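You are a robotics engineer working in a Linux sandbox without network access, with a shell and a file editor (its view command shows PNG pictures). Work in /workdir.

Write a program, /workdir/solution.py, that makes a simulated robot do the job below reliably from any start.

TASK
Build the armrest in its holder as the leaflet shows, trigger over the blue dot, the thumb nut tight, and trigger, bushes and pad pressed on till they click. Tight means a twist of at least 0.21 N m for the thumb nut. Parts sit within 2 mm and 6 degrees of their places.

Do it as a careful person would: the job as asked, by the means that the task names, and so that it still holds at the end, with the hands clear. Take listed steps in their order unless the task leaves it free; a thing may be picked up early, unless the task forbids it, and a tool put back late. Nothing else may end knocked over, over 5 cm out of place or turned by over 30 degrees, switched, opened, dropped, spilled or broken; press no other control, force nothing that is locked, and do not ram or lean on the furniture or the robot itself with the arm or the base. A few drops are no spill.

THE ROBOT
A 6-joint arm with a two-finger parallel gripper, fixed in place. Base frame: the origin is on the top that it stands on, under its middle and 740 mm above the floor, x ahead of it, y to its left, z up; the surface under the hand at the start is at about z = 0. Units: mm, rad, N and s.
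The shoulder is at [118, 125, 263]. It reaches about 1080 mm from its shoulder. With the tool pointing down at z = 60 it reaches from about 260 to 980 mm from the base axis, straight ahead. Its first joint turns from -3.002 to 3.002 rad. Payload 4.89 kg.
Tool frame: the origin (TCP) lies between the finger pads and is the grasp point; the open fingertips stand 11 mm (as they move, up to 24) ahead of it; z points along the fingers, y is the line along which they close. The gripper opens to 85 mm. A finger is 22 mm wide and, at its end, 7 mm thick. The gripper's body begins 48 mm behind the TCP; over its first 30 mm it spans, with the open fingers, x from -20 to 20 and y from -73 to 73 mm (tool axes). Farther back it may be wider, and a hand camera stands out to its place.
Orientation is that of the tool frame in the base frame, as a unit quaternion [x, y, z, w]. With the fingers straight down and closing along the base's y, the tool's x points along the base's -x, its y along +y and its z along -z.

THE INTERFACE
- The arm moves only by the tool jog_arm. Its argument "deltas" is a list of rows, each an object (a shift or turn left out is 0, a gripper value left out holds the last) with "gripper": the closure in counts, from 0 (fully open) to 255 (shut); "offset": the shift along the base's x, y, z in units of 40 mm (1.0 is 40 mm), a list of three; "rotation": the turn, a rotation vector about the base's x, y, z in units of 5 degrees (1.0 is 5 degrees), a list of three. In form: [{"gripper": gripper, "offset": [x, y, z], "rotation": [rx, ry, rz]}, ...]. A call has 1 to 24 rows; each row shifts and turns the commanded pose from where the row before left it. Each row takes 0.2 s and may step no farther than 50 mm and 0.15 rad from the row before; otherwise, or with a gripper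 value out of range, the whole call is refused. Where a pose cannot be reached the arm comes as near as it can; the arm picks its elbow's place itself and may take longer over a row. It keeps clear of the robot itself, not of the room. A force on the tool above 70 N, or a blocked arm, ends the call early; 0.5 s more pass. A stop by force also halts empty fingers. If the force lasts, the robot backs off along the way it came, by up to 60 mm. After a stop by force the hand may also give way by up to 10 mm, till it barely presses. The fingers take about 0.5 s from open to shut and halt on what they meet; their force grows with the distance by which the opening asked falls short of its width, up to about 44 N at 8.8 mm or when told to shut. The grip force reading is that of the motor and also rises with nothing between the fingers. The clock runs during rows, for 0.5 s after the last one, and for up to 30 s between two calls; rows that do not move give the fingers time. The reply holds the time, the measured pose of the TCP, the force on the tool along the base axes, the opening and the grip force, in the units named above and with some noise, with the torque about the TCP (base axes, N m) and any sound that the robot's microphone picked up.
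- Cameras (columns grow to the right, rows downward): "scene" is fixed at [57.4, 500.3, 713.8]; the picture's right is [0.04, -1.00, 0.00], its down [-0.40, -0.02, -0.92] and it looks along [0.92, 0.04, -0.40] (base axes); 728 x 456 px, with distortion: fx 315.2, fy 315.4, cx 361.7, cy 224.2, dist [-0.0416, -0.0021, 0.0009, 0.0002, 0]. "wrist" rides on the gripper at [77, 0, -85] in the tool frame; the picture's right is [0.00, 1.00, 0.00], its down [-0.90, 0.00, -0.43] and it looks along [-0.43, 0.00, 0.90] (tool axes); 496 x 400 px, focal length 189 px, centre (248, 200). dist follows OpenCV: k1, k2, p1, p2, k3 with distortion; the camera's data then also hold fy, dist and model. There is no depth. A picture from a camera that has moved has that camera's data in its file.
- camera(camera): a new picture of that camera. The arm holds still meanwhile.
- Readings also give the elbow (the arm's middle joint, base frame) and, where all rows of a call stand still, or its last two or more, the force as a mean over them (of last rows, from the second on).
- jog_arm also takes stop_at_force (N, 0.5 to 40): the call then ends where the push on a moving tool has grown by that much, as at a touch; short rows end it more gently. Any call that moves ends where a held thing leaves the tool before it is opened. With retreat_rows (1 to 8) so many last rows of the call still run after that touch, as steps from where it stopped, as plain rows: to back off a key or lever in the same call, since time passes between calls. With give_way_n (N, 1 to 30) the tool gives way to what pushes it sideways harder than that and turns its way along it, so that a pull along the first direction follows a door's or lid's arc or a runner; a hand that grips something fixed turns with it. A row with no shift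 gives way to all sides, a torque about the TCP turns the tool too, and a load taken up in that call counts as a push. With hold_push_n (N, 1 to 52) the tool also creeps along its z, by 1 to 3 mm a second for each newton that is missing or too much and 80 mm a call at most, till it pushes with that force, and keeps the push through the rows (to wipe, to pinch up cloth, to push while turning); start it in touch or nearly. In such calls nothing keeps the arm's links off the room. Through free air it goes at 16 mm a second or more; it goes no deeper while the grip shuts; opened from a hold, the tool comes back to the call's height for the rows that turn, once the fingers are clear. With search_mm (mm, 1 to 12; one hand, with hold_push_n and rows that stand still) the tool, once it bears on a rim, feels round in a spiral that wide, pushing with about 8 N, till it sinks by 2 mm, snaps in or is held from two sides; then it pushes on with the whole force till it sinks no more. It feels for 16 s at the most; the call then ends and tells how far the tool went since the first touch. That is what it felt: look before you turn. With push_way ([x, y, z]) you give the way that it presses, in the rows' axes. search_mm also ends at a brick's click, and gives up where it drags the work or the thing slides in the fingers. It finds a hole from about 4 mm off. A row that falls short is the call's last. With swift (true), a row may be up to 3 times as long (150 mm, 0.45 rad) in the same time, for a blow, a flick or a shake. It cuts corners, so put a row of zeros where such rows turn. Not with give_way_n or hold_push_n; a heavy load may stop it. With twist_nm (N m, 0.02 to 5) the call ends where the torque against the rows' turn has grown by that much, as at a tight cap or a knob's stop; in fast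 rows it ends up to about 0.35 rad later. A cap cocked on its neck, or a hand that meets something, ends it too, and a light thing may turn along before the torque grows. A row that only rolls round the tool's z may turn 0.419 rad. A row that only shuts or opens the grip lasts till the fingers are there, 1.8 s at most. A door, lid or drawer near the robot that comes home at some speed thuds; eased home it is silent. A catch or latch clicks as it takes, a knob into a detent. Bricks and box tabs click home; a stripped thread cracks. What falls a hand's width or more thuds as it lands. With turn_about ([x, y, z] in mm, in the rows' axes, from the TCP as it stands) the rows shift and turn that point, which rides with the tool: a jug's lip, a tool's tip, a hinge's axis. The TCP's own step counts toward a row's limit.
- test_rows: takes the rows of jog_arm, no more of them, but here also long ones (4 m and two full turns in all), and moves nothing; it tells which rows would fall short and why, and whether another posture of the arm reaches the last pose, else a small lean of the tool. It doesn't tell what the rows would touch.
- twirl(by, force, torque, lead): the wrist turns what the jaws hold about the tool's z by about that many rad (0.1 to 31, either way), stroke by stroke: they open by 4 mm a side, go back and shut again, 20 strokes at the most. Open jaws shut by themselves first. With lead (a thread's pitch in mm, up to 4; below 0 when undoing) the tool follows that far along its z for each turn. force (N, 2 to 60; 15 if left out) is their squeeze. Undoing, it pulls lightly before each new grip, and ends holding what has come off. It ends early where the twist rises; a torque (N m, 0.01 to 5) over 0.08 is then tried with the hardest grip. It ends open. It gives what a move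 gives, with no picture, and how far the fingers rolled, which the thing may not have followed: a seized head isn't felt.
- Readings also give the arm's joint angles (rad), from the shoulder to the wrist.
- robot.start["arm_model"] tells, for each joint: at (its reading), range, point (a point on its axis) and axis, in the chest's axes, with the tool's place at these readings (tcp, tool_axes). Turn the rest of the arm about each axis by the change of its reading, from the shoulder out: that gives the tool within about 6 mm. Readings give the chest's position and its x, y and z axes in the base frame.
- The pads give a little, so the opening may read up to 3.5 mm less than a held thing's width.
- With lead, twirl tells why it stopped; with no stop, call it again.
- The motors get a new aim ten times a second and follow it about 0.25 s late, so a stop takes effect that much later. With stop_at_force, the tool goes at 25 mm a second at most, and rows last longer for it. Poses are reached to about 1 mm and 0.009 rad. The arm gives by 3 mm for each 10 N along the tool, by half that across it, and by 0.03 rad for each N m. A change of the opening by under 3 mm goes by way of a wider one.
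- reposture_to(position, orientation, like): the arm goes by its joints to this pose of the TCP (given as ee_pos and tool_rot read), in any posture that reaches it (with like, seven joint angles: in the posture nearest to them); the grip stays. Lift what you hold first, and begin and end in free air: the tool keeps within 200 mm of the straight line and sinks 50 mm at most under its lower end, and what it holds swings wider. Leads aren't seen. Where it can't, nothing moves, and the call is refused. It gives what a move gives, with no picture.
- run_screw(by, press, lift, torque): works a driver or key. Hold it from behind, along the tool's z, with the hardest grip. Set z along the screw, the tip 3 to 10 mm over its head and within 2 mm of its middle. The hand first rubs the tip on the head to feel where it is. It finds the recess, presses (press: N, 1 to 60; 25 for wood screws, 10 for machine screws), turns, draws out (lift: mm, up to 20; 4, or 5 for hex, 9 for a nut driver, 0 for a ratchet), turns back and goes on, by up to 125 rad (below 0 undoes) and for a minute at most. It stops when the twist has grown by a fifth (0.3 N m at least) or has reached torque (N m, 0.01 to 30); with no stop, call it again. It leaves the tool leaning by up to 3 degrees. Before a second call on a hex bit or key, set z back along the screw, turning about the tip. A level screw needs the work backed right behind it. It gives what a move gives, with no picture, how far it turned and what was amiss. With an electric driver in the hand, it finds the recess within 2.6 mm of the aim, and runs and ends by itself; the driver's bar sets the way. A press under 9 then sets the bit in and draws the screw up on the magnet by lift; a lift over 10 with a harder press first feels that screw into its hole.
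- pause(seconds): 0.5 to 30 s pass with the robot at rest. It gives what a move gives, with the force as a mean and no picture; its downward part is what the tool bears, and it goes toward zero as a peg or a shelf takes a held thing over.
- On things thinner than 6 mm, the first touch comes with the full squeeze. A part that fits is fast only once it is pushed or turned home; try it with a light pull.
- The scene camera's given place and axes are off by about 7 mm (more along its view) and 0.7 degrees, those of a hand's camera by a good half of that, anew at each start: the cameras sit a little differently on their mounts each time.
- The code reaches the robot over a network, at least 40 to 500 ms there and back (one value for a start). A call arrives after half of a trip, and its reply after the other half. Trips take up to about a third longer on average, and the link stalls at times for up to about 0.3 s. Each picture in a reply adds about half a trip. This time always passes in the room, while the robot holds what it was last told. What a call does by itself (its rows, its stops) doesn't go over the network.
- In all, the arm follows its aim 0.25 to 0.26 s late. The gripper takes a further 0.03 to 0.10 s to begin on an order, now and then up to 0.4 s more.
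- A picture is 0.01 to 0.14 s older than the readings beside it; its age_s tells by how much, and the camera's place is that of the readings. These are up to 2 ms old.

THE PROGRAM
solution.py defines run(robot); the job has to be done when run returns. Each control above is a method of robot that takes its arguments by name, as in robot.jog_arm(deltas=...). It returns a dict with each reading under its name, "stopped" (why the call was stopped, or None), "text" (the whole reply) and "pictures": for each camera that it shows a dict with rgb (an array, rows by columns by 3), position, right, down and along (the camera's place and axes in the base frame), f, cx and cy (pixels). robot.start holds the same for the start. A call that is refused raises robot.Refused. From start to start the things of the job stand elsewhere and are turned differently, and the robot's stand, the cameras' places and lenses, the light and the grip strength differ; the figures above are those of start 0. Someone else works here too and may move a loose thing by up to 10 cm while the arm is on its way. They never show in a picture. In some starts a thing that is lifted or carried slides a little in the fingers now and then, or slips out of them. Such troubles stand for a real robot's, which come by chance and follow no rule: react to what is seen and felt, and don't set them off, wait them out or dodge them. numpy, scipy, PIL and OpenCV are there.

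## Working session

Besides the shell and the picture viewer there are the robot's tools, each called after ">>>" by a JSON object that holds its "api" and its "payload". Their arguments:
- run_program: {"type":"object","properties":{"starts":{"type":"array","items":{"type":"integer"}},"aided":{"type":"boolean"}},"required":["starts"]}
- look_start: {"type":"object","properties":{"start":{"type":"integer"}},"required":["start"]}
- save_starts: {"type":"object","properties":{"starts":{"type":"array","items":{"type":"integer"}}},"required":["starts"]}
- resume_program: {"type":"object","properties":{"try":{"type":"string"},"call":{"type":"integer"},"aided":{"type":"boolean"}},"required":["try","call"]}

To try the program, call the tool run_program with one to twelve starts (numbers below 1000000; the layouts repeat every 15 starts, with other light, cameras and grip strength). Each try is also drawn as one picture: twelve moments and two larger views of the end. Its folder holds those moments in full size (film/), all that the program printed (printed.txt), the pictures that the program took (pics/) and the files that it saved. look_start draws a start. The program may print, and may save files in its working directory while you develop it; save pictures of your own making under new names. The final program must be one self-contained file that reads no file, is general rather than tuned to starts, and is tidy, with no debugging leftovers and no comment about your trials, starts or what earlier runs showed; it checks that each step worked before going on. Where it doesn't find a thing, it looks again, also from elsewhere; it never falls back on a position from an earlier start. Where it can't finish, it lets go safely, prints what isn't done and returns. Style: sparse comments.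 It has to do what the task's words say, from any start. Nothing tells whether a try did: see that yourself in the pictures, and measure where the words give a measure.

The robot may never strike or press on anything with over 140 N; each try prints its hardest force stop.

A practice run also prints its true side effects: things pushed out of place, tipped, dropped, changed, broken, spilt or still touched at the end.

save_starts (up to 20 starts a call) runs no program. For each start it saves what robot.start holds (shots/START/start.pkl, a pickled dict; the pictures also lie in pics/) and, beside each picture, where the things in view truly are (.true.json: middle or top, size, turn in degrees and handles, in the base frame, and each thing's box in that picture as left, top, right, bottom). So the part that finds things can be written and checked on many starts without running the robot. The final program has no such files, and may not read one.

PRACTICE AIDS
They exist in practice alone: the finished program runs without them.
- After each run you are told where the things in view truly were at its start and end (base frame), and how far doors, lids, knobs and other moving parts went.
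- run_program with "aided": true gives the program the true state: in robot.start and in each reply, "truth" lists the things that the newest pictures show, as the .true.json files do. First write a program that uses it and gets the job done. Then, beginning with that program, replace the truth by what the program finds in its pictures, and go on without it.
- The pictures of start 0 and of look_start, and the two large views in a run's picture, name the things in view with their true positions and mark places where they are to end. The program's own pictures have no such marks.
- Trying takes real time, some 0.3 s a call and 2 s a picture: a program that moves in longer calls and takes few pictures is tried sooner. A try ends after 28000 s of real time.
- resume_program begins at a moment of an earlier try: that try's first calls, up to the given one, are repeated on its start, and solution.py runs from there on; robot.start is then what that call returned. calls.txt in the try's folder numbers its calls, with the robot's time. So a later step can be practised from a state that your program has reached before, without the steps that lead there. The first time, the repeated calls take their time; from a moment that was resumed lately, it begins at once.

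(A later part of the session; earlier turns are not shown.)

```bash
cd /workdir && cat src/a_geometry.py src/b_parts.py src/c_arm.py
```

```text
"""Builds the armrest in its holder, from parts that lie about on the table.

The hand camera finds each part by its colour and fits a model of it to the edges in several
pictures. Grips and paths are planned against those models, and each part is felt into its place.
Units are mm, rad and N. A pose is a 4 x 4 matrix.
"""
import collections
import copy
import functools
import itertools

import cv2
import numpy as np
from scipy import ndimage
from scipy.spatial import ConvexHull
from scipy.spatial.transform import Rotation

cv2.setNumThreads(1)
X, Y, Z = np.eye(3)
DEG = np.pi / 180
HALF_TURN = np.diag([-1.0, -1.0, 1.0, 1.0])


# ---------------------------------------------------------------- geometry

def norm(v):
    return np.linalg.norm(v, axis=-1)


def unit(v):
    v = np.asarray(v, float)
    return v / (norm(v)[..., None] + 1e-12)


def turn(vector):
    return cv2.Rodrigues(np.asarray(vector, float).reshape(3, 1))[0]


def turn_of(R):
    return Rotation.from_matrix(R).as_rotvec()


def turn_between(a, b):
    axis = np.cross(a, b)
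    if norm(axis) < 1e-9:
        axis = 1e-9 * unit(np.cross(a, [0.3, 0.5, 0.8]))
    return turn(unit(axis * 1e9) * np.arctan2(norm(axis), np.dot(a, b)))


def angle_between(a, b):
    return np.arccos(np.clip(np.sum(unit(a) * unit(b), -1), -1, 1))


def pose(p=(0, 0, 0), R=None):
    T = np.eye(4)
    T[:3, 3] = p
    if R is not None:
        T[:3, :3] = R
    return T


def inverse(T):
    return pose(-T[:3, 3] @ T[:3, :3], T[:3, :3].T)


def apply(T, points):
    return np.asarray(points, float) @ T[:3, :3].T + T[:3, 3]


def shifted(T, offset):
    return pose(offset) @ T


def turned(T, vector, centre):
    R = turn(vector)
    return pose(centre + R @ (T[:3, 3] - centre), R @ T[:3, :3])


def circle(radius, x=0.0, y=0.0, count=24):
    a = np.arange(count) * 2 * np.pi / count
    return np.stack([x + radius * np.cos(a), y + radius * np.sin(a)], 1)


def rectangle(length, width, x=0.0, y=0.0, radius=0.0):
    steps = np.linspace(0, np.pi / 2, 4 if radius < 10 else 6) if radius else [0.0]
    return np.array([[x + sx * (length / 2 - radius) + radius * np.cos(a + k * np.pi / 2),
                      y + sy * (width / 2 - radius) + radius * np.sin(a + k * np.pi / 2)]
                     for k, (sx, sy) in enumerate([(1, 1), (-1, 1), (-1, -1), (1, -1)]) for a in steps])


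def at_height(outline, z):
    return np.column_stack([outline, np.full(len(outline), float(z))])


class Solid:
    """A convex body."""

    def __init__(self, corners, colour=None):
        self.corners = np.asarray(corners, float)
        self.colour = colour
        self.hull = ConvexHull(self.corners)
        equations = self.hull.equations
        self.planes = equations[np.unique(np.round(equations, 4) + 0.0, axis=0, return_index=True)[1]]
        self.middle = (self.corners.min(0) + self.corners.max(0)) / 2
        self.radius = norm(self.corners - self.middle).max()

    def edges(self):
        normals, found = self.hull.equations[:, :3], {}
        for i, (triangle, others) in enumerate(zip(self.hull.simplices, self.hull.neighbors)):
            for k, j in enumerate(others):
                if i < j and normals[i] @ normals[j] < 0.99999:
                    found[tuple(sorted(np.delete(triangle, k)))] = normals[i], normals[j]
        return [(self.corners[a], self.corners[b], *found[a, b]) for a, b in sorted(found)]

    def distance(self, points):
        return (points @ self.planes[:, :3].T + self.planes[:, 3]).max(-1)

    def hides(self, points, eye):
        """Whether the body stands between the eye and each point."""
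        start = points @ self.planes[:, :3].T + self.planes[:, 3] + 0.15
        rate = (eye - points) @ self.planes[:, :3].T
        t = -start / np.where(np.abs(rate) < 1e-9, 1e-9, rate)
        enter = np.where(rate <= -1e-9, t, 0).max(1)
        leave = np.where(rate > -1e-9, t, 1).min(1)
        return leave > np.maximum(enter, 0) + 1e-4


def prism(outline, bottom, top, colour=None):
    return Solid(np.vstack([at_height(outline, bottom), at_height(outline, top)]), colour)


def loft(levels, colour=None):
    return Solid(np.vstack([at_height(outline, z) for outline, z in levels]), colour)


def mark(outline, z, up=1):
    """A closed line on a level face, such as the rim of a hole."""
    return at_height(outline, z), Z * up


class Shape:
    """Convex bodies and marks, with points along all edges that may show in a picture."""

    def __init__(self, solids, marks=(), spacing=3.0):
        self.solids = solids
        self.corners = np.vstack([s.corners for s in solids])
        self.low, self.high = self.corners.min(0), self.corners.max(0)
        self.middle = (self.low + self.high) / 2
        self.radius = norm(self.corners - self.middle).max()
        edges = [edge for s in solids for edge in s.edges()]
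        for line, normal in marks:
            ends = zip(line, np.roll(line, -1, 0)) if len(line) > 2 else [line]
            edges += [(a, b, normal, normal) for a, b in ends]
        rows = []
        for a, b, n1, n2 in edges:
            count = max(1, int(round(norm(b - a) / spacing)))
            weight = min(1.0, norm(b - a) / count / spacing)
            rows += [[*(a + (b - a) * (i + 0.5) / count), *unit(b - a), *n1, *n2, weight] for i in range(count)]
        rows = np.array(rows)
        p, n1, n2 = rows[:, :3], rows[:, 6:9], rows[:, 9:12]
        square = np.abs(np.sum(n1 * n2, 1)) < 0.1
        seam = square & ~self.contains(p + 0.1 * (n1 + n2)) & (
            self.contains(p + 0.1 * (n1 - n2)) | self.contains(p + 0.1 * (n2 - n1)))
        self.keep = ~seam
        rows = rows[self.keep]
        self.points, self.tangents, self.n1, self.n2 = (rows[:, i:i + 3] for i in (0, 3, 6, 9))
        self.weights = rows[:, 12]
        cosine = np.sum(self.n1 * self.n2, 1)
        self.sharp = (cosine < 0.8) | (cosine > 0.99999)

    def distance(self, points):
        return np.min([s.distance(points) for s in self.solids], 0)

    def contains(self, points):
        return self.distance(points) < 0

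    def hides(self, points, eye):
        hidden = np.zeros(len(points), bool)
        rays = points - eye
        for s in self.solids:
            t = np.clip(rays @ (s.middle - eye) / np.sum(rays * rays, 1), 0, 1)
            near = ~hidden & (norm(eye + t[:, None] * rays - s.middle) < s.radius)
            if near.any():
                hidden[near] = s.hides(points[near], eye)
        return hidden

    def visible_edges(self, eye):
        """Indices of the edge points that the eye sees, and whether each is on an outline."""
        rays = eye - self.points
        front1, front2 = np.sum(rays * self.n1, 1) > 0, np.sum(rays * self.n2, 1) > 0
        index = np.flatnonzero((front1 != front2) | (self.sharp & front1))
        index = index[~self.hides(self.points[index], eye)]
        return index, (front1 != front2)[index]


# ---------------------------------------------------------------- the things of the job
# A part's frame has its origin under its middle and z up, as it is built in. The holder's x
# points at the blue dot and the sleeve's x at the trigger's window.

BOARD_TOP = 12.0
PEG_TOP = 24.0
HOLDER_PLATE_TOP = 8.0
SOCKET_TOP = 40.0
HEAD_TOP = 87.0
STUD_TOP = 112.0
WINDOW_X, PLUNGER_X, PIN_X, DOT_X = 80.0, 28.0, 50.0, 47.0


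def block(x0, x1, y0, y1, z0, z1, colour=None):
    return prism(rectangle(x1 - x0, y1 - y0, (x0 + x1) / 2, (y0 + y1) / 2), z0, z1, colour)


def peg(radius, x, y, z0, z1, colour=None):
    return prism(circle(radius, x, y, 12), z0, z1, colour)


def disc(radius, height, bore, colour):
    rims = [mark(circle(bore, count=16), height), mark(circle(bore, count=16), 0, -1)]
    return Shape([prism(circle(radius, count=28), 0.2, height - 0.1, colour)], rims, 2.0)


def column_shape():
    body, end = rectangle(45.6, 20.8, radius=3), rectangle(42.6, 17.8, radius=1.5)
    notches = [(np.array([[-6, 10.4 * side, z + rim], [6, 10.4 * side, z + rim]]), Y * side)
               for side in (-1, 1) for z in range(30, 91, 10) for rim in (-1.2, 1.2)]
    return Shape([loft([(end, 0), (body, 1.5), (body, 118.5), (end, 120)], "steel")], notches)


def sleeve_shape():
    bars = [(68, 73.6, -14, 14), (86.4, 92, -14, 14), (73.6, 86.4, -14, -8.35), (73.6, 86.4, 8.35, 14)]
    solids = [prism(rectangle(57.4, 33.3, radius=4), 0, 72, "black"),
              block(-44.8, 68, -21.8, 21.8, 72, HEAD_TOP, "black"),
              peg(4, 0, 0, HEAD_TOP, STUD_TOP - 0.7, "steel")]
    solids += [block(*bar, 72, HEAD_TOP, "black") for bar in bars]
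    return Shape(solids, [mark(circle(6.25, x), HEAD_TOP) for x in (-PLUNGER_X, PLUNGER_X)])


def trigger_shape():
    return Shape([prism(rectangle(11.6, 15.5), 0.3, 35, "blue"),
                  prism(rectangle(17.7, 23.5, radius=2.5), 35, 42.7, "blue")], spacing=2.0)


def plunger_shape():
    ball = loft([(circle(3.3, count=10), 12), (circle(2.3, count=10), 14), (circle(0.8, count=10), 15)], "steel")
    return Shape([prism(circle(5.9, count=20), 0.3, 12, "brass"), ball], spacing=1.5)


def plate_shape():
    holes = [mark(circle(r, x, count=14), z, up) for r, x in [(3.95, -PLUNGER_X), (4.55, 0), (3.95, PLUNGER_X)]
             for z, up in [(7, 1), (0.2, -1)]]
    pins = [peg(4, x, 0, 7, 17.6, "steel") for x in (-PIN_X, PIN_X)]
    return Shape([block(-65, 65, -22, 22, 0.2, 7, "steel")] + pins, holes)


def pad_shape():
    levels = [(3, 0), (0, 3.3), (0, 22.3), (0.8, 26), (3.5, 29)]
    return Shape([loft([(rectangle(220 - 2 * i, 56 - 2 * i, radius=21 - i), z) for i, z in levels], "black")],
                 spacing=5.0)


def holder_shape():
    solids = [block(-69.7, 69.7, -41.9, 41.9, 0.3, HOLDER_PLATE_TOP, "steel"),
              prism(rectangle(64.3, 39.3, radius=1.5), HOLDER_PLATE_TOP, SOCKET_TOP, "steel")]
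    solids += [peg(4.9, x, y, HOLDER_PLATE_TOP, 10.3, "steel") for x in (-59, 59) for y in (-31.5, 31.5)]
    marks = [mark(circle(8, DOT_X), HOLDER_PLATE_TOP), mark(rectangle(49.5, 24.5), SOCKET_TOP)]
    return Shape(solids, marks, 4.0)


def parts_board_shape():
    solids = [block(-125, 125, -115, 115, 0.7, 11.5, "wood"), block(-101.5, -78.5, -93.5, -66.5, 11.5, 28, "wood")]
    for x, y, radius, shoulder, top in [(-90, -5, 7, 24, 28), (-30, -5, 8, 18, 23), (30, -5, 8, 18, 27),
                                        (90, -5, 8, 18, 27), (90, -80, 9.5, 24, 29)]:
        solids += [peg(radius, x, y, 11.5, shoulder, "wood"), peg(3.4, x, y, shoulder, top, "wood")]
    for side in (-1, 1):
        solids += [peg(12, 30 * side, -80, 11.5, 15, "wood"),
                   block(40 * side - 5, 40 * side + 5, 60, 100, 11.5, 24, "wood")]
    return Shape(solids, spacing=6.0)


def sleeve_board_shape():
    return Shape([block(-125, 125, -110, 110, 0.7, 11.5, "wood"), block(56, 114, 43.5, 76.5, 11.5, 37, "wood")],
                 [mark(rectangle(48, 23, 85, 60), 37)], 6.0)


def leaflet_shape():
    return Shape([Solid([[x, y, z] for x in (-210, 210) for y, z in [(-96, 0), (56, 265), (60, 263), (96, 0)]],
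                        "paper")], spacing=12.0)


def rest_poses(shape, symmetry, reversible):
    """The ways in which a shape can lie on the table, the upright one first."""
    volumes = [solid.hull.volume for solid in shape.solids]
    centre = np.average([solid.middle for solid in shape.solids], 0, volumes)
    hull, found = Solid(shape.corners), {}
    for plane in sorted(hull.planes, key=lambda plane: (plane[2], -abs(plane[:2]).max())):
        down, height = plane[:3], -(centre @ plane[:3] + plane[3])
        R = turn_between(down, -Z)
        foot = (hull.corners[np.abs(hull.corners @ down + plane[3]) < 0.05] - centre) @ R.T
        if -ConvexHull(foot[:, :2]).equations[:, 2].max() > 0.1 * height:
            x, y, z = np.round(down, 1)
            key = {0: (), 1: (x, y), 2: (abs(x), abs(y))}[symmetry] + (abs(z) if reversible else z,)
            found.setdefault(key, pose(height * Z - R @ centre, R))
    return list(found.values())


class Kind:
    """A sort of thing. Its symmetry is 1, 2 (a half turn about z) or 0 (round)."""

    def __init__(self, name, shape, symmetry, count=1, reversible=False, tumbles=True):
        self.name, self.shape, self.symmetry = name, shape, symmetry
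        self.count, self.reversible = count, reversible
        self.colour = shape.solids[0].colour
        self.rests = rest_poses(shape, symmetry, reversible) if tumbles else [pose(-shape.middle * [1, 1, 0])]
        turns = np.linspace(0, 2 * np.pi, symmetry or 24, endpoint=False)
        flips = [turned(np.eye(4), X * np.pi * k, shape.middle) for k in range(1 + reversible)]
        self.twins = np.array([pose(R=turn(Z * a)) @ flip for flip in flips for a in turns])


COLUMN = Kind("column", column_shape(), 2, reversible=True)
SLEEVE = Kind("sleeve", sleeve_shape(), 1)
TRIGGER = Kind("trigger", trigger_shape(), 2)
PLUNGER = Kind("ball plunger", plunger_shape(), 0, count=2)
RING = Kind("glide ring", disc(17.9, 4, 4.6, "white"), 0, reversible=True)
PLATE = Kind("swivel plate", plate_shape(), 2)
WASHER = Kind("washer", disc(11.8, 2.5, 4.8, "steel"), 0, reversible=True)
NUT = Kind("thumb nut", disc(14, 12, 4.6, "brass"), 0, reversible=True)
BUSH = Kind("pad bush", disc(14.9, 16, 4.4, "orange"), 0, count=2, reversible=True)
PAD = Kind("arm pad", pad_shape(), 2, tumbles=False)
PARTS = [COLUMN, SLEEVE, TRIGGER, PLUNGER, RING, PLATE, WASHER, NUT, BUSH, PAD]

HOLDER = Kind("holder", holder_shape(), 1, tumbles=False)
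PARTS_BOARD = Kind("parts board", parts_board_shape(), 1, tumbles=False)
SLEEVE_BOARD = Kind("sleeve board", sleeve_board_shape(), 1, tumbles=False)
BOARDS = [PARTS_BOARD, SLEEVE_BOARD]
LEAFLET = Kind("leaflet", leaflet_shape(), 1, tumbles=False)
TIN = Kind("grease tin", Shape([prism(circle(44), 0, 72, "tin")], spacing=6.0), 0, tumbles=False)
CARTON = Kind("carton", Shape([block(-70, 70, -50, 50, 0, 70, "wood")], spacing=6.0), 2, tumbles=False)
BYSTANDERS = [LEAFLET, TIN, CARTON]
STAND = Kind("robot stand", Shape([block(-108, 165, -221, 128, 62, 101, "black"), peg(32, -75, -172, 101, 1200)],
                                  spacing=100.0), 1, tumbles=False)


class Thing:
    def __init__(self, kind, T):
        self.kind, self.shape, self.pose = kind, kind.shape, T
        self.built_in, self.moves = False, 0

    @property
    def middle(self):
        return apply(self.pose, self.shape.middle)

    @property
    def up(self):
        return self.pose[:3, 2]

    @property
    def corners(self):
        return apply(self.pose, self.shape.corners)

    def distance(self, points, within=25.0):
        """Distance of each point from the thing; exact only up to the given range."""
        result = np.full(len(points), float(within))
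        local = apply(inverse(self.pose), points)
        near = np.flatnonzero(((local > self.shape.low - within) & (local < self.shape.high + within)).all(1))
        local = local[near]
        for solid in self.shape.solids if len(near) else []:
            close = norm(local - solid.middle) < solid.radius + within
            if close.any():
                result[near[close]] = np.minimum(result[near[close]], solid.distance(local[close]))
        return result

    def span(self, places):
        """The thing's lowest and highest z over each place; the wrong way round where it is not there."""
        low, high = np.full(len(places), np.inf), np.full(len(places), -np.inf)
        for solid in self.shape.solids:
            normals = solid.planes[:, :3] @ self.pose[:3, :3].T
            rise = np.where(np.abs(normals[:, 2]) < 1e-6, 1e-6, normals[:, 2])
            z = (normals @ self.pose[:3, 3] - solid.planes[:, 3] - places[:, :2] @ normals[:, :2].T) / rise
            bottom, top = z[:, rise < 0].max(1), z[:, rise > 0].min(1)
            hit = top > bottom
            low[hit], high[hit] = np.minimum(low, bottom)[hit], np.maximum(high, top)[hit]
        return low, high

    def hides(self, points, eye):
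        back = inverse(self.pose)
        return self.shape.hides(apply(back, points), apply(back, eye))


# ---------------------------------------------------------------- the arm and its hand

SHOULDER = np.array([60.0, 0.0, 263.0])
UPPER_ARM, FOREARM, SIDE_STEP, WRIST_LINK, HAND_LENGTH = 425.0, 392.0, 134.0, 100.0, 242.0
JOINT_LOW = np.array([-2.3, -1.2, 0.13, -0.9, 0.35, -2.95])
JOINT_HIGH = np.array([2.3, 1.9, 2.84, 4.4, 2.79, 2.95])
DOWN = np.diag([-1.0, 1.0, -1.0])
CAMERA_MOUNT = pose([77, 0, -85], turn(Z * 90 * DEG) @ turn(-X * 25.5 * DEG))
OPENINGS = ([0, 60, 120, 170, 200, 215, 235, 255], [85.0, 65.2, 45.0, 27.9, 18.0, 13.1, 6.2, 0.0])
WIDE = 85.0


def spin(axis, angles):
    """Rotation matrices about one base axis, for an array of angles."""
    i, j = (axis + 1) % 3, (axis + 2) % 3
    R = np.zeros(np.shape(angles) + (3, 3))
    R[..., axis, axis] = 1
    R[..., i, i] = R[..., j, j] = np.cos(angles)
    R[..., j, i] = np.sin(angles)
    R[..., i, j] = -np.sin(angles)
    return R


def joints_for(T):
    """Joint angles for one or many tool poses, elbow up; NaN where out of reach."""
    R = T[..., :3, :3]
    w = T[..., :3, 3] - HAND_LENGTH * R[..., 2] - SHOULDER
    with np.errstate(invalid="ignore"):
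        reach = np.sqrt(w[..., 0] ** 2 + w[..., 1] ** 2 - SIDE_STEP ** 2)
        pan = np.arctan2(w[..., 1], w[..., 0]) - np.arctan2(SIDE_STEP, reach)
        M = spin(2, -pan) @ R
        sway = np.arcsin(np.clip(-M[..., 1, 2], -1, 1))
        pitch = np.arctan2(-M[..., 0, 2], -M[..., 2, 2])
        N = np.swapaxes(spin(1, pitch) @ spin(0, -sway) @ DOWN, -1, -2) @ M
        u, v = reach - WRIST_LINK * np.cos(pitch), w[..., 2] + WRIST_LINK * np.sin(pitch)
        elbow = np.arccos((u * u + v * v - UPPER_ARM ** 2 - FOREARM ** 2) / (2 * UPPER_ARM * FOREARM))
    lift = np.arctan2(u, v) - np.arctan2(FOREARM * np.sin(elbow), UPPER_ARM + FOREARM * np.cos(elbow))
    return np.stack([pan, lift, elbow, lift + elbow - pitch, sway + np.pi / 2,
                     np.arctan2(N[..., 1, 0], N[..., 0, 0])], -1)


def allowed(q):
    pitch = q[..., 1] + q[..., 2] - q[..., 3]
    return ((q > JOINT_LOW) & (q < JOINT_HIGH)).all(-1) & (pitch > -1.6) & (pitch < 1.0)


def arm_chain(q):
    """The tool pose and the elbow, forearm end, wrist corner and wrist centre, for joint angles."""
    pan, lift, bend, wrist, sway, roll = np.moveaxis(q, -1, 0)
    pitch, zero = lift + bend - wrist, np.zeros_like(pan)
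    elbow = UPPER_ARM * np.stack([np.sin(lift), zero, np.cos(lift)], -1)
    end = elbow + FOREARM * np.stack([np.sin(lift + bend), zero, np.cos(lift + bend)], -1)
    corner = end + SIDE_STEP * Y
    centre = corner + WRIST_LINK * np.stack([np.cos(pitch), zero, -np.sin(pitch)], -1)
    base = spin(2, pan)
    places = np.stack([elbow, end, corner, centre], -2) @ np.swapaxes(base, -1, -2) + SHOULDER
    T = np.zeros(pan.shape + (4, 4))
    T[..., :3, :3] = base @ spin(1, pitch) @ spin(0, np.pi / 2 - sway) @ DOWN @ spin(2, roll)
    T[..., :3, 3] = places[..., 3, :] + HAND_LENGTH * T[..., :3, 2]
    T[..., 3, 3] = 1
    return T, places


def arm_balls(q):
    """Balls that cover the forearm and the wrist."""
    elbow, end, corner, centre = np.moveaxis(arm_chain(q)[1], -2, 0)
    centres = [elbow + (end - elbow) * t for t in np.linspace(0, 1, 9)]
    centres += [end + (corner - end) * t for t in (-0.15, 0.35, 0.7, 1.0)]
    centres += [corner + (centre - corner) * t for t in (-0.2, 0.5)] + [elbow + corner - end]
    return np.stack(centres, -2), np.array([66] + [50] * 8 + [52, 48, 48, 52] + [50, 48, 70], float)


def fingertip(width):
    """How far the fingertips stand ahead of the TCP."""
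    return np.sqrt(57.5 ** 2 - (width / 2 - 5.7) ** 2) - 33.4


def finger_joints(width):
    """The inner knuckle, the outer knuckle and the driver's end of one finger, as (y, z)."""
    tip = fingertip(width)
    swing = np.arctan2(tip + 33.4, width / 2 - 5.7) - np.arctan2(44, 37)
    driver = [30.6 + 31.5 * np.cos(swing) + 3.7 * np.sin(swing), -83.5 + 31.5 * np.sin(swing) - 3.7 * np.cos(swing)]
    return np.array([[width / 2 + 7.5, tip - 44.5], [width / 2 + 25.5, tip - 51], driver])


def hand_balls(width):
    """Balls that cover the hand, in the tool frame, and a flag for those of the pads."""
    half, tip = width / 2, fingertip(width)
    inner, outer, driver = finger_joints(width)
    pad = [(x, half + y, tip, 0) for x in (-11, -5.5, 0, 5.5, 11) for y in (0, 7.5)]
    pad += [(x, half + 3.75, tip - z, 3.75) for x in (-7.4, -2.5, 2.5, 7.4) for z in (3.75, 9, 15, 21, 27, 34)]
    finger = [(x, half + y, tip - z, 4) for x in (-3.7, 3.7) for y, z in [(7.5, 8), (9, 15), (10, 23), (10.5, 32)]]
    for t in np.linspace(0, 1, 5):
        finger += [(x * (8 + 4.5 * min(1, 3 * t)), *(inner + t * ([13.2, -77.5] - inner)), 7) for x in (-1, 0, 1)]
        finger += [(x, *(outer + t * (driver - outer)), 7.5) for x in (-6.5, 6.5)]
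    finger += [(0, *((inner + outer) / 2), 8), (0, *((driver + [30.6, -83.5]) / 2), 12)]
    body = [(x, y, -57, 9) for x in (-8, 8) for y in (-12, 0, 12)] + [(0, y, -76, 24) for y in (-14, 14)]
    body += [(0, 0, z, 41) for z in (-112, -135)] + [(0, 0, z, 44) for z in (-165, -195, -225, -255)]
    body += [(83, 0, -95, 27), (55, 0, -112, 11)] + [(-41, y, z, 17) for y in (-14, 14) for z in (-86, -112)]
    one_side = np.array(pad + finger)
    balls = np.vstack([one_side, one_side * [1, -1, 1, 1], body])
    is_pad = np.arange(len(one_side)) < len(pad)
    return balls[:, :3], balls[:, 3], np.concatenate([is_pad, is_pad, np.zeros(len(body), bool)])


def hand_outlines(width):
    """Corner sets of the convex pieces of the hand that its camera sees."""
    half, tip = width / 2, fingertip(width)
    inner, outer, driver = finger_joints(width)

    def link(ends):
        return np.array([[s * x, y, z] for (cy, cz), x in ends for y, z in circle(6, cy, cz, 8) for s in (-1, 1)])

    pieces = [np.array(list(itertools.product((-11, 11), (half, half + 7.5), (tip - 37.5, tip)))),
              np.array([[x, half + y, tip - z] for x in (-7.5, 7.5) for y, z in [(7, 2), (11, 2), (15, 25), (7, 42)]]),
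              link([(inner, 14), (inner + 0.25 * ([13.2, -77.5] - inner), 19.5), ((13.2, -77.5), 19.5)]),
              link([(outer, 13.5), (driver, 13.5)]), link([(inner, 8), (outer, 8), (driver, 8)])]
    body = np.array([[12, -18, -48], [12, 18, -48], [12, -32, -62], [12, 32, -62], [30, -35, -85], [30, 35, -85]])
    return pieces + [p * [1, -1, 1] for p in pieces] + [body]


def counts_for(width):
    return int(round(np.interp(width, OPENINGS[1][::-1], OPENINGS[0][::-1])))


class Arm:
    """Moves the robot and keeps its newest readings, in the frame of the hand camera's data."""

    def __init__(self, robot):
        self.robot = robot
        self.counts = 0
        self.offsets = []
        self.offset = np.zeros(3)
        self.clicks = 0
        self.note(robot.start)

    def note(self, reply):
        self.reply = reply
        self.tool = pose(reply["ee_pos"] + self.offset, Rotation.from_quat(reply["tool_rot"]).as_matrix())
        self.force, self.torque = np.array(reply.get("mean force", reply["ft_force"])), np.array(reply["torque"])
        self.width = reply["width"]
        self.stopped = reply["stopped"] or ("out of reach" if "out of reach" in reply["text"] else None)
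        heard = reply["text"].partition("heard:")[2].partition("\n")[0]
        self.clicks += heard.count("snap") + heard.count("click")
        return reply

    @property
    def place(self):
        return self.tool[:3, 3]

    @property
    def joints(self):
        return joints_for(self.tool)

    def picture(self):
        picture = self.robot.camera(camera="wrist")["pictures"]["wrist"]
        stated = np.array(picture["position"]) - self.tool[:3, :3] @ CAMERA_MOUNT[:3, 3]
        self.offsets.append(stated - self.reply["ee_pos"])
        self.offset = np.median(self.offsets, 0)
        self.tool[:3, 3] = self.reply["ee_pos"] + self.offset
        return picture

    def row(self, shift=(0, 0, 0), rotation=(0, 0, 0)):
        return {"gripper": self.counts, "offset": [float(v) / 40 for v in shift],
                "rotation": [float(v) / (5 * DEG) for v in rotation]}

    def rows_through(self, poses, step=45.0, angle=0.14):
        rows = []
        for a, b in zip([self.tool] + list(poses), poses):
            shift, rotation = b[:3, 3] - a[:3, 3], turn_of(b[:3, :3] @ a[:3, :3].T)
            count = int(np.ceil(max(norm(shift) / step, norm(rotation) / angle, 1e-3)))
            rows += [self.row(shift / count, rotation / count)] * count
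        return rows

    def run(self, rows, **options):
        """Runs the rows and tells whether all of them ran."""
        for i in range(0, len(rows), 24):
            self.note(self.robot.jog_arm(deltas=rows[i:i + 24], **options))
            if self.stopped:
                return False
        return True

    def move(self, goal, step=45.0, rest=0, **options):
        return self.run(self.rows_through([goal], step) + [self.row()] * rest, **options)

    def shift(self, offset, step=45.0, rest=0, **options):
        return self.move(shifted(self.tool, offset), step, rest, **options)

    def rest(self, rows=3, **options):
        return self.run([self.row()] * rows, **options)

    def settle(self, goal):
        """Creeps up to a pose. Each move ends a little at random, so later steps are damped more."""
        for gain in (1.0, 0.5, 0.35):
            shift, rotation = goal[:3, 3] - self.place, turn_of(goal[:3, :3] @ self.tool[:3, :3].T)
            gain = 1.0 if norm(shift) > 2.5 else gain
            self.run([self.row(gain * shift, gain * rotation)] + [self.row()] * (gain == 1))

    def relax(self):
        """Gives way till nothing presses on the tool."""
        for _ in range(3):
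            push = np.where(np.abs(self.force) > [1.5, 1.5, 2.5], self.force, 0) * [0.15, 0.15, 0.33]
            push[2] = max(push[2], 0)
            if not push.any():
                break
            self.run([self.row(push), self.row(), self.row()])

    def open_to(self, width):
        self.counts = counts_for(width)
        self.rest(1)
```

```bash
cd /workdir && cat src/d_vision.py src/e_find.py
```

```text
# ---------------------------------------------------------------- pictures and edge fitting

COLOURS = ["table", "wood", "brass", "orange", "blue", "black", "dark", "steel", "white"]


class Lens:
    """What has been learnt about the hand camera: its true place on the mount, and its colours."""

    def __init__(self):
        self.correction = np.eye(4)
        self.table_tint = None


def relative_tints(rgb, free, lens):
    """Greenness, warmth and brightness of each pixel on a log scale, less those of the green table."""
    red, green, blue = np.moveaxis(np.log(rgb + 4), -1, 0)
    tints = np.stack([green - (red + blue) / 2, red - blue, (red + green + blue) / 3], -1)
    some = tints[::2, ::2][free[::2, ::2]]
    some = some[(some[:, 0] > 0.075) & (np.abs(some[:, 1]) < 0.3) & (some[:, 2] > 4.2)]
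    tint = lens.table_tint
    if tint is None:
        counts, greens, warms = np.histogram2d(some[:, 0], some[:, 1], (20, 30), [(0.07, 0.27), (-0.3, 0.3)])
        i, j = np.unravel_index(ndimage.gaussian_filter(counts, 1).argmax(), counts.shape)
        tint = np.array([greens[i] + 0.005, warms[j] + 0.01, 5.1])
    alike = some[(np.abs(some[:, :2] - tint[:2]) < [0.03, 0.07]).all(1)]
    if len(alike) > 1500:
        tint = lens.table_tint = np.append(np.median(alike[:, :2], 0), np.percentile(alike[:, 2], 65))
    return (tints - tint).astype(np.float32)


def colours_of(tints):
    """Each pixel's index in COLOURS."""
    green, warm, bright = np.moveaxis(tints, -1, 0)
    yellow = green - 0.2 * warm
    tests = {"blue": (warm < -0.3) & (bright > -1.6), "black": bright < -1.6,
             "brass": (warm > 0.15) & (green > 0.02) & (yellow > -0.085), "orange": (warm > 0.6) & (yellow < -0.225),
             "wood": warm > 0.24, "dark": (bright < -0.75) & (green < -0.04), "table": green > -0.04,
             "white": (bright > 0.1) & (warm > 0.035), "steel": True}
    return np.select(list(tests.values()), [COLOURS.index(name) for name in tests]).astype(np.uint8)


def is_table(tints):
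    green, warm, bright = np.moveaxis(tints, -1, 0)
    return (np.abs(green) < 0.04) & (np.abs(warm) < 0.11) & (bright > -0.7) & (bright < 0.45)


class View:
    def __init__(self, picture, lens, width):
        self.rgb, self.f, self.lens = picture["rgb"], picture["f"], lens
        self.centre = np.array([picture["cx"], picture["cy"]]) - 0.5
        self.size = np.array(self.rgb.shape[1::-1])
        axes = np.column_stack([picture["right"], picture["down"], picture["along"]])
        self.stated = pose(picture["position"], Rotation.from_matrix(axes).as_matrix())
        self.distortion = picture.get("dist")
        self.smooth = cv2.GaussianBlur(self.rgb.astype(np.float32), (0, 0), 0.6)
        self.hand = np.zeros(self.rgb.shape[:2], np.uint8)
        if width is not None:
            self.cover_hand(width)
        tints = relative_tints(self.smooth, self.hand == 0, lens)
        self.colours, self.green, self.dim = colours_of(tints), is_table(tints), tints[..., 2] < -0.6

    @property
    def camera(self):
        return self.stated @ self.lens.correction

    @property
    def eye(self):
        return self.camera[:3, 3]

    @property
    def tool(self):
        return self.stated @ inverse(CAMERA_MOUNT)

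    def cover_hand(self, width):
        for corners in hand_outlines(width):
            pixels = np.clip(self.project(apply(self.tool, corners)), -2000, 2000)
            cv2.fillConvexPoly(self.hand, cv2.convexHull(np.round(pixels).astype(np.int32)), 1)
        calibrated = self.lens.correction[:3, 3].any()
        self.hand = cv2.dilate(self.hand, np.ones((5, 5) if calibrated else (21, 21), np.uint8))

    def project(self, points):
        local = apply(inverse(self.camera), points)
        flat = np.where(local[..., 2:] > 5, local[..., :2] / np.maximum(local[..., 2:], 5), 50.0)
        if self.distortion is not None:
            r2 = np.minimum(np.sum(flat * flat, -1, keepdims=True), 3)
            flat = flat * (1 + self.distortion[0] * r2 + self.distortion[1] * r2 * r2)
        return self.centre + self.f * flat

    def shows(self, pixels, margin=3):
        inside = ((pixels > margin) & (pixels < self.size - 1 - margin)).all(-1)
        at = np.where(inside[..., None], pixels + 0.5, 0).astype(int)
        return inside & (self.hand[at[..., 1], at[..., 0]] == 0)


def sample(image, pixels):
    grid = pixels.reshape(-1, pixels.shape[-2], 2).astype(np.float32)
    values = cv2.remap(image, grid, None, cv2.INTER_LINEAR, borderMode=cv2.BORDER_REPLICATE)
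    return values.reshape(pixels.shape[:-1] + image.shape[2:])


def in_front(thing, view, others):
    """Those of the other things that may hide some of this one."""
    eye, ray = view.eye, thing.middle - view.eye
    found = []
    for other in others:
        t = np.clip((other.middle - eye) @ ray / (ray @ ray), 0, 1)
        if other is not thing and norm(eye + t * ray - other.middle) < other.shape.radius + thing.shape.radius:
            found.append(other)
    return found


def edge_points(thing, view, others):
    """The thing's edge points that the picture should show: index, place and whether on an outline."""
    eye = view.eye
    index, outline = thing.shape.visible_edges(apply(inverse(thing.pose), eye))
    points = apply(thing.pose, thing.shape.points[index])
    seen = view.shows(view.project(points))
    for other in in_front(thing, view, others) if seen.any() else []:
        seen[seen] = ~other.hides(points[seen], eye)
    return index[seen], points[seen], outline[seen]


def find_edges(thing, view, points, index, reach):
    """Looks across each model edge for an edge in the picture: its place, normal and strength."""
    pixels = view.project(points)
    along = unit(view.project(points + 0.5 * thing.shape.tangents[index] @ thing.pose[:3, :3].T) - pixels)
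    across = along[:, ::-1] * [1, -1]
    steps = np.arange(-reach - 1, reach + 1.01, 0.5)
    line = pixels[:, None] + steps[:, None] * across[:, None]
    profile = sum(sample(view.smooth, line + k * along[:, None]) for k in (-1, 0, 1)) / 3
    slope = norm(profile[:, 2:] - profile[:, :-2]) / np.sqrt(profile.mean((1, 2)) + 10)[:, None]
    before, middle, after, steps = slope[:, :-2], slope[:, 1:-1], slope[:, 2:], steps[2:-2]
    merit = np.minimum(middle, 2.5) * np.exp(-0.5 * (steps / (0.6 * reach)) ** 2)
    merit *= (middle >= after) & (middle > before)
    best = np.arange(len(pixels)), merit.argmax(1)
    a, b, c = before[best], middle[best], after[best]
    offset = steps[best[1]] + np.clip(0.25 * (a - c) / np.minimum(a - 2 * b + c, -1e-6), -0.25, 0.25)
    return pixels + offset[:, None] * across, across, np.clip(b / 1.3 - 0.2, 0, 1) * (merit[best] > 0)


class Match:
    """Edges of one thing as found in one picture."""

    def __init__(self, thing, view, others, reach):
        self.thing, self.view = thing, view
        self.index, points, self.outline = edge_points(thing, view, others)
        self.count = len(points)
        if self.count:
            self.pixels, self.normals, self.strength = find_edges(thing, view, points, self.index, reach)
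            self.share = thing.shape.weights[self.index]

    def misfit(self):
        """Pixel errors, and their slopes by a move of the thing and by one of the camera."""
        points, camera = apply(self.thing.pose, self.thing.shape.points[self.index]), self.view.camera
        local = apply(inverse(camera), points)
        errors = np.sum((self.pixels - self.view.project(points)) * self.normals, 1)
        depth = np.maximum(local[:, 2:], 5)
        pull = np.column_stack([self.normals, -np.sum(self.normals * local[:, :2] / depth, 1)]) * self.view.f / depth
        world = pull @ camera[:3, :3].T
        return (errors, np.hstack([world, np.cross(points - self.thing.middle, world)]),
                -np.hstack([pull, np.cross(local, pull)]))


def stiffness(shifts, turns, axes=np.eye(3)):
    """How firmly a fit keeps to its first guess, from spreads in mm and degrees about these axes."""
    K = np.zeros((6, 6))
    K[:3, :3] = axes @ np.diag(1 / np.square(shifts)) @ axes.T
    K[3:, 3:] = axes @ np.diag(1 / np.square(np.array(turns) * DEG)) @ axes.T
    return K


FREE = stiffness([10, 10, 10], [15, 15, 15])
UNTILTED = stiffness([10, 10, 10], [0.01, 0.01, 15])
LEVEL = stiffness([10, 10, 0.01], [0.01, 0.01, 15])
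FLOORS = np.array([0, HOLDER_PLATE_TOP, BOARD_TOP, PEG_TOP])


def fit(things, views, reaches, prior=FREE, others=(), lens=None):
    """Moves the things till their edges lie on those of the pictures; given a lens, the camera too."""
    first = [(thing.middle, thing.pose[:3, :3]) for thing in things]
    size = 6 * len(things) + 6
    for reach in reaches:
        matches = [[Match(thing, view, others, reach) for view in views] for thing in things]
        for _ in range(2):
            H, g = np.zeros((size, size)), np.zeros(size)
            H[-6:, -6:] = stiffness([2, 2, 2], [0.3, 0.3, 0.3]) * (1 if lens else 1e12)
            for i, thing in enumerate(things):
                own = np.r_[6 * i:6 * i + 6]
                both = np.r_[own, size - 6:size]
                H[np.ix_(own, own)] += prior
                g[own] -= prior @ np.r_[thing.middle - first[i][0], turn_of(thing.pose[:3, :3] @ first[i][1].T)]
                for match in (m for m in matches[i] if m.count):
                    errors, by_thing, by_camera = match.misfit()
                    J = np.hstack([by_thing, by_camera])
                    weights = match.strength * match.share / (1 + (errors / (0.25 * reach)) ** 2)
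                    H[np.ix_(both, both)] += J.T @ (J * weights[:, None])
                    g[both] += J.T @ (errors * weights)
            step = np.linalg.solve(H, g).reshape(-1, 6)
            for thing, change in zip(things, step):
                thing.pose = shifted(turned(thing.pose, change[3:], thing.middle), change[:3])
            if lens:
                lens.correction = lens.correction @ pose(step[-1, :3], turn(step[-1, 3:]))


def edge_tally(thing, views, others):
    """How many of the thing's edge points the pictures bear out, and how many they should show."""
    found = total = 0.0
    for match in (Match(thing, view, others, 2.5) for view in views):
        if match.count:
            found += np.sum(match.share * match.strength * np.exp(-0.5 * (match.misfit()[0] / 0.7) ** 2))
            total += match.share.sum()
    return found, total


def edge_support(thing, views, others):
    found, total = edge_tally(thing, views, others)
    return found / (total + 8)


def laid_flat(kind, T):
    """The nearest pose in which a thing could lie on a level floor, and the height of that floor."""
    twin, rest = max(itertools.product(kind.twins, kind.rests),
                     key=lambda pair: round((T @ pair[0])[2, :3] @ pair[1][2, :3], 6))
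    T = T @ twin
    if kind.symmetry == 0 and abs(rest[2, 2]) < 0.99:
        T = T @ pose(R=turn(Z * (np.arctan2(T[2, 1], T[2, 0]) - np.arctan2(rest[2, 1], rest[2, 0]))))
    T = turned(T, turn_of(turn_between(T[:3, :3] @ rest[2, :3], Z)), apply(T, kind.shape.middle))
    return T, T[2, 3] - rest[2, 3]


def fit_lying(thing, views, reaches, others, doubt=0.04):
    """Fits a loose thing and returns the support. It is taken to lie flat unless a tilt fits clearly better."""
    first, kind = thing.pose, thing.kind
    fit([thing], views, reaches, FREE, others)
    found = [(edge_support(thing, views, others) - doubt, thing.pose)]
    for T in (thing.pose, first):
        thing.pose = laid_flat(kind, T)[0]
        fit([thing], views, reaches[-3:], UNTILTED, others)
        gaps = FLOORS - laid_flat(kind, thing.pose)[1]
        if np.abs(gaps).min() < 3:
            thing.pose = shifted(thing.pose, Z * gaps[np.abs(gaps).argmin()])
            fit([thing], views, reaches[-1:], LEVEL, others)
        found.append((edge_support(thing, views, others), thing.pose))
        if found[-1][0] > max(0.5, found[0][0]):
            break
    support, thing.pose = max(found, key=lambda entry: entry[0])
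    return support


# ---------------------------------------------------------------- finding things

class Setback(Exception):
    """A step did not go as planned."""


def seen_at(view, image, points):
    """A picture's values where it shows these points, and whether it shows them."""
    pixels = view.project(points)
    shown = view.shows(pixels)
    at = np.where(shown[..., None], pixels + 0.5, 0).astype(int)
    return image[at[..., 1], at[..., 0]], shown


class Table:
    """The rectangle of the green table top, as far as the pictures show it."""

    def __init__(self, views):
        x, y = np.meshgrid(np.arange(-600, 1800, 8.0), np.arange(-1500, 1500, 8.0))
        points, votes = np.dstack([x, y, 0 * x]), np.zeros(x.shape)
        for view in views:
            solid = ndimage.binary_opening(view.green, np.ones((5, 5)))
            values, shown = seen_at(view, solid, points)
            votes += shown * (values - 0.45)
        green = ndimage.binary_opening(votes > 0, iterations=2)
        labels, count = ndimage.label(ndimage.binary_closing(green, iterations=3))
        sizes = np.bincount(labels[green], minlength=count + 1)[1:]
        if not count or sizes.max() < 500:
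            raise Setback("the table is not in sight")
        keep = np.isin(labels, 1 + np.flatnonzero(sizes > 0.15 * sizes.max()))
        centre, size, angle = cv2.minAreaRect(points[keep][:, :2].astype(np.float32))
        self.pose, self.half = pose([*centre, 0], turn(Z * angle * DEG)), np.array(size) / 2

    def inset(self, points):
        """How far inside the table's outline each point lies."""
        return (self.half - np.abs(apply(inverse(self.pose), points)[..., :2])).min(-1)

    def grid(self, spacing):
        xs, ys = (np.arange(-int(h / spacing), int(h / spacing) + 1) * spacing for h in self.half)
        return apply(self.pose, at_height(np.array(list(itertools.product(xs, ys))), 0))

    def walls(self, views):
        """Planes beyond those edges of the table where no floor shows and the robot does not stand."""
        planes = []
        for axis, side in itertools.product((0, 1), (1, -1)):
            out, along = side * self.pose[:3, axis], self.pose[:3, 1 - axis]
            edge = self.pose[:3, 3] + out * self.half[axis]
            strip = np.array([edge + out * d + along * t * self.half[1 - axis]
                              for d in (90, 130, 170) for t in np.linspace(-0.9, 0.9, 30)])
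            dim = np.concatenate([values[shown] for values, shown in (seen_at(v, v.dim, strip) for v in views)])
            floor = len(dim) > 20 and dim.mean() > 0.4
            if not floor and (edge - SHOULDER) @ out > 200:
                planes.append([*-out, edge @ out + 15])
        return np.array(planes).reshape(-1, 4)


# Things whose outline and colour don't tell which way round they stand.
TWO_WAY = [HOLDER, PARTS_BOARD, SLEEVE_BOARD]

# How far a pixel of each of COLOURS speaks for a thing of some material.
LIKENESS = {
    "wood": [-1, 1, 0, 0.5, 0, 0, 0, -0.2, -0.2],
    "brass": [-0.4, -0.15, 1, -0.6, -0.6, -0.1, -0.2, -0.1, 0],
    "orange": [-1, -0.5, -1, 1, -1, -0.3, -0.5, -1, -1],
    "blue": [-1, -1, -1, -1, 1, -0.3, -0.5, -0.3, -1],
    "black": [-1, -1, -1, -1, -0.5, 1, 1, -0.2, -1],
    "steel": [-1, -0.7, -0.3, -0.3, -0.3, -0.2, 0.3, 1, 0.7],
    "white": [-1, -0.7, -1, -1, -1, -1, -1, 0.2, 1],
    "tin": [-1, -1, -1, -1, 1, 0, 0.3, 1, 1],
    "paper": [-1, -0.5, 0, 0, 0, 0.5, 0.8, 1, 1],
}


def silhouette(view, thing):
    mask = np.zeros(view.hand.shape, np.uint8)
    for solid in thing.shape.solids:
        corners = apply(thing.pose, solid.corners)
        between = (corners[:, None] + np.linspace(0, 1, 9)[:, None, None, None] * (corners - corners[:, None]))
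        points = between.reshape(-1, 3) if solid.radius > 100 else corners
        points = points[(points - view.eye) @ view.camera[:3, 2] > 20]
        if len(points):
            cv2.fillConvexPoly(mask, cv2.convexHull(np.round(view.project(points)).astype(np.int32)), 1)
    return cv2.dilate(mask, np.ones((3, 3), np.uint8)) > 0


def off_table(view, table):
    """The pixels whose rays miss the table."""
    u, v = np.meshgrid(*(np.arange(0, n, 4) + 1.5 - c for n, c in zip(view.size, view.centre)))
    rays = np.dstack([u, v, np.full(u.shape, view.f)]) @ view.camera[:3, :3].T
    ground = view.eye + rays * view.eye[2] / np.maximum(-rays[..., 2:], 1e-3)
    return np.kron(table.inset(ground) < 22, np.ones((4, 4), bool))[:view.size[1], :view.size[0]]


class Evidence:
    """What some pictures say for a thing of one colour, leaving out the given pixels."""

    def __init__(self, colour, views, masks):
        self.layers = []
        for view, mask in zip(views, masks):
            values = np.array(LIKENESS[colour], np.float32)[view.colours]
            values = cv2.GaussianBlur(np.where(mask, np.minimum(values, 0) * (view.colours == 0), values), (0, 0), 0.7)
            shown = (view.hand == 0).astype(np.float32)
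            lens = np.array([[view.f, 0, view.centre[0]], [0, view.f, view.centre[1]], [0, 0, 1]])
            self.layers.append((lens @ inverse(view.camera)[:3], cv2.merge([values * shown, shown])))

    def at(self, points):
        """A value from -1 to 1 for each point, with near pictures counting most."""
        count = points.size // 3
        flat = np.resize(points.astype(np.float32), (count // 256 + 1, 256, 3))
        total = np.zeros(flat.shape[:2] + (2,), np.float32)
        for matrix, image in self.layers:
            u, v, depth = cv2.split(cv2.transform(flat, matrix))
            scale = 1 / np.maximum(depth, 20)
            share = np.minimum(1.5, 300 * scale) * (depth > 20)
            total += cv2.remap(image, u * scale, v * scale, cv2.INTER_LINEAR) * cv2.merge([share, share])
        return (total[..., 0] / (total[..., 1] + 0.4)).ravel()[:count].reshape(points.shape[:-1])


class Probe:
    """Points of a thing that must show its colour, and for some kinds points round it that must not."""

    def __init__(self, kind, T, count=45):
        thing = Thing(kind, T)
        low, high = thing.corners.min(0), thing.corners.max(0)
        steps = np.clip(np.sqrt(count * (high - low)[:2] / (high - low)[1::-1]).round(), 3, 20).astype(int)
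        places = np.array(list(itertools.product(*[a + (b - a) * (np.arange(n) + 0.5) / n
                                                   for a, b, n in zip(low, high, steps)])))
        places = places + 0.7 * (places - (low + high)[:2] / 2) / steps
        bottom, top = thing.span(places)
        hit = top > bottom
        mirrors = kind.colour in ("steel", "wood", "paper")
        shares = [1.0] if mirrors else [0.2, 0.5] if kind is PLUNGER else [0.15, 1.0]
        inside = apply(inverse(T), np.vstack([np.column_stack([places[hit], (1 - k) * bottom[hit] + k * top[hit]])
                                              for k in shares]))
        around = np.zeros((0, 3))
        if kind in (RING, WASHER):
            inside = inside[norm(inside[:, :2]) > 4.5]
            around = at_height(circle(kind.shape.high[0] + 5, count=12), kind.shape.middle[2])
        if kind is LEAFLET:
            around = np.array([[x, -108, 0] for x in range(-200, 201, 40)]
                              + [[x, y, 1.7 * (y + 96)] for x in (-225, 225) for y in (-96, -85, -74, -63)])
        share = 0.7 if len(around) else 1.0
        self.points = np.vstack([inside, around])
        self.weights = np.r_[np.full(len(inside), share / len(inside)), np.full(len(around), share - 1) / len(around)]

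    def score(self, evidence, places, R):
        return evidence.at(places[:, None] + self.points @ np.swapaxes(R, -1, -2)) @ self.weights


def floors(room, kind, spots):
    """The spots at each height at which a thing of this kind might lie."""
    if kind not in PARTS:
        return spots
    tops = np.max([0 * spots[:, 2]] + [thing.span(spots)[1] for thing in room.things if thing.built_in], 0)
    on_armrest = (spots + tops[:, None] * Z)[tops > 0]
    return np.concatenate([spots + Z * lift for lift in (0, BOARD_TOP, PEG_TOP)] + [on_armrest])


def rough_poses(kind, evidence, room, centre, radius):
    """Poses from a lattice that suit the colours best, as (score, pose, probe)."""
    found, table = [], room.table
    for rest in kind.rests:
        probe, extent = Probe(kind, rest), np.ptp(apply(rest, kind.shape.corners), axis=0)
        spots = table.grid(np.clip(0.25 * extent[:2].min(), 4, 30))
        near = (norm(spots[:, :2] - centre[:2]) < radius) & ((norm(spots) < 1300) | (kind not in PARTS))
        spots = floors(room, kind, spots[near])
        lying = apply(rest, probe.points)
        values = evidence.at(spots + Z * np.median(lying[norm(lying[:, :2]) < 0.4 * extent[:2].max(), 2]))
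        if kind in (RING, WASHER):
            spots = spots[values > -0.6]
            values = probe.score(evidence, spots + rest[:3, 3], rest[:3, :3])
        best = np.argsort(-values)[:250 if extent.max() < 60 else 500]
        spots = spots[best[values[best] > -0.1]]
        upright = abs(rest[2, 2]) > 0.99
        half = (kind.symmetry == 2 or kind in TWO_WAY) and upright or kind.reversible and abs(rest[2, 2]) < 0.01
        yaws = range(0, 180 if half else 360, 10 if extent.max() > 60 else 30) if kind.symmetry or not upright else [0]
        for yaw in yaws if len(spots) else []:
            T = pose(R=table.pose[:3, :3] @ turn(Z * yaw * DEG)) @ rest
            scores = probe.score(evidence, spots + T[:3, 3], T[:3, :3])
            if kind is LEAFLET:
                scores -= table.inset(spots[:, None] + apply(T, kind.shape.corners)).min(1) < -30
            found += [(scores[k], shifted(T, spots[k]), probe) for k in np.argsort(-scores)[:25]]
    return sorted(found, key=lambda entry: -entry[0])


def polish(kind, T, probe, evidence):
    """Nudges a pose to where the colours fit best. Only low parts are taken to tilt."""
    rng, middle, extent = np.random.default_rng(0), probe.points.mean(0), np.ptp(apply(T, kind.shape.corners), axis=0)
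    reach, loose = np.clip(0.1 * kind.shape.radius, 2, 14), kind in PARTS
    tilt = 8 * DEG * (loose and extent[2] < 1.4 * extent[:2].min())
    mean, sigma, centre = np.zeros(6), np.array([reach, reach, 4 * loose, tilt, tilt, 7 * DEG]), apply(T, middle)
    for _ in range(7):
        steps = mean + sigma * rng.standard_normal((90, 6))
        turns = Rotation.from_rotvec(steps[:, 3:]).as_matrix() @ T[:3, :3]
        scores = probe.score(evidence, centre + steps[:, :3] - turns @ middle, turns)
        elite = steps[np.argsort(0.05 * norm(steps[:, 3:5]) - scores)[:12]]
        mean, sigma = elite.mean(0), 0.3 * sigma + 0.8 * elite.std(0)
    return shifted(turned(T, mean[3:], centre), mean[:3])


def best_views(views, thing, count):
    worth = [view.shows(view.project(thing.corners)).mean() / norm(view.eye - thing.middle) for view in views]
    return [views[k] for k in np.argsort(worth)[::-1][:count] if worth[k] > 0]


def reaches_for(thing, views):
    """How far to look for edges in each round of a fit, in pixels."""
    scale = np.mean([view.f / norm(view.eye - thing.middle) for view in views] or [0])
    first = np.clip(scale * (40 if thing.kind is LEAFLET else 10 if thing.shape.radius > 80 else 4), 3, 12)
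    return tuple(np.round(2 * np.geomspace(first, 2, 3 + (first > 5))) / 2)


class Finder:
    """Searches some pictures for one thing after another."""

    def __init__(self, views, room, ignore=()):
        self.views, self.room, self.known = views, room, []
        self.beyond = [off_table(view, room.table) for view in views]
        self.taken = [np.zeros_like(mask) for mask in self.beyond]
        self.boards = [np.zeros_like(mask) for mask in self.beyond]
        self.evidence = functools.lru_cache(1)(self.gather)
        for thing in [room.stand] + room.things:
            if thing not in ignore:
                self.explain(thing)

    def explain(self, thing):
        """Marks the pixels that a known thing accounts for."""
        self.known.append(thing)
        alike = (np.array(LIKENESS[thing.kind.colour]) > 0) | (thing.kind in BYSTANDERS + [STAND])
        for view, mask in zip(self.views, self.boards if thing.kind in BOARDS else self.taken):
            mask |= silhouette(view, thing) & alike[view.colours]
        self.evidence.cache_clear()

    def gather(self, colour):
        grey = colour in ("black", "steel", "white", "tin")
        return Evidence(colour, self.views, [taken | beyond & grey | board & (colour == "wood") for taken, beyond, board
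                                             in zip(self.taken, self.beyond, self.boards)])

    def unlikely(self, thing):
        """A penalty for a thing that floats, or is sunk into something."""
        points = apply(thing.pose, thing.shape.points)
        gap = np.min([points[:, 2]] + [other.distance(points) for other in self.known])
        return np.clip(0.03 * (abs(gap) - 4), 0, 0.3) * (thing.kind in PARTS)

    def judge(self, kind, T):
        """Fits a thing to the edges, from a first guess, and returns it with its merit."""
        thing = Thing(kind, T)
        near = best_views(self.views, thing, 6)
        reaches = reaches_for(thing, near)
        if kind in PARTS:
            support = fit_lying(thing, near, reaches, self.known)
        else:
            fit([thing], near, reaches, LEVEL, self.known)
            support = edge_support(thing, near, self.known)
        colour = Probe(kind, thing.pose).score(self.evidence(kind.colour), thing.pose[None, :3, 3], thing.pose[:3, :3])[0]
        thing.scores = colour, support, self.unlikely(thing)
        return thing, 0.5 * colour + support + 0.08 * (thing.up[2] > 0.9) - self.unlikely(thing)

    def search(self, kind, centre=np.zeros(3), radius=np.inf, tries=6):
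        """The thing of this kind that the pictures bear out best, if any, and its merit."""
        evidence = self.evidence(kind.colour)
        rough = rough_poses(kind, evidence, self.room, centre, radius)
        found, tried = [(None, 0.0)], []
        for score, T, probe in rough:
            middle = apply(T, kind.shape.middle)
            if len(tried) >= tries or score < rough[0][0] - 0.45:
                break
            if any(norm(middle - other) < 0.5 * kind.shape.radius and angle_between(T[2, :3], R[2]) < 0.3
                   and (kind.symmetry == 0 or angle_between(T[0, :3], R[0]) < 0.6) for other, R in tried):
                continue
            tried.append((middle, T[:3, :3]))
            T = polish(kind, T, probe, evidence)
            found += [self.judge(kind, guess) for guess in ([T, T @ HALF_TURN] if kind in TWO_WAY else [T])]
        return max(found, key=lambda entry: entry[1])
```

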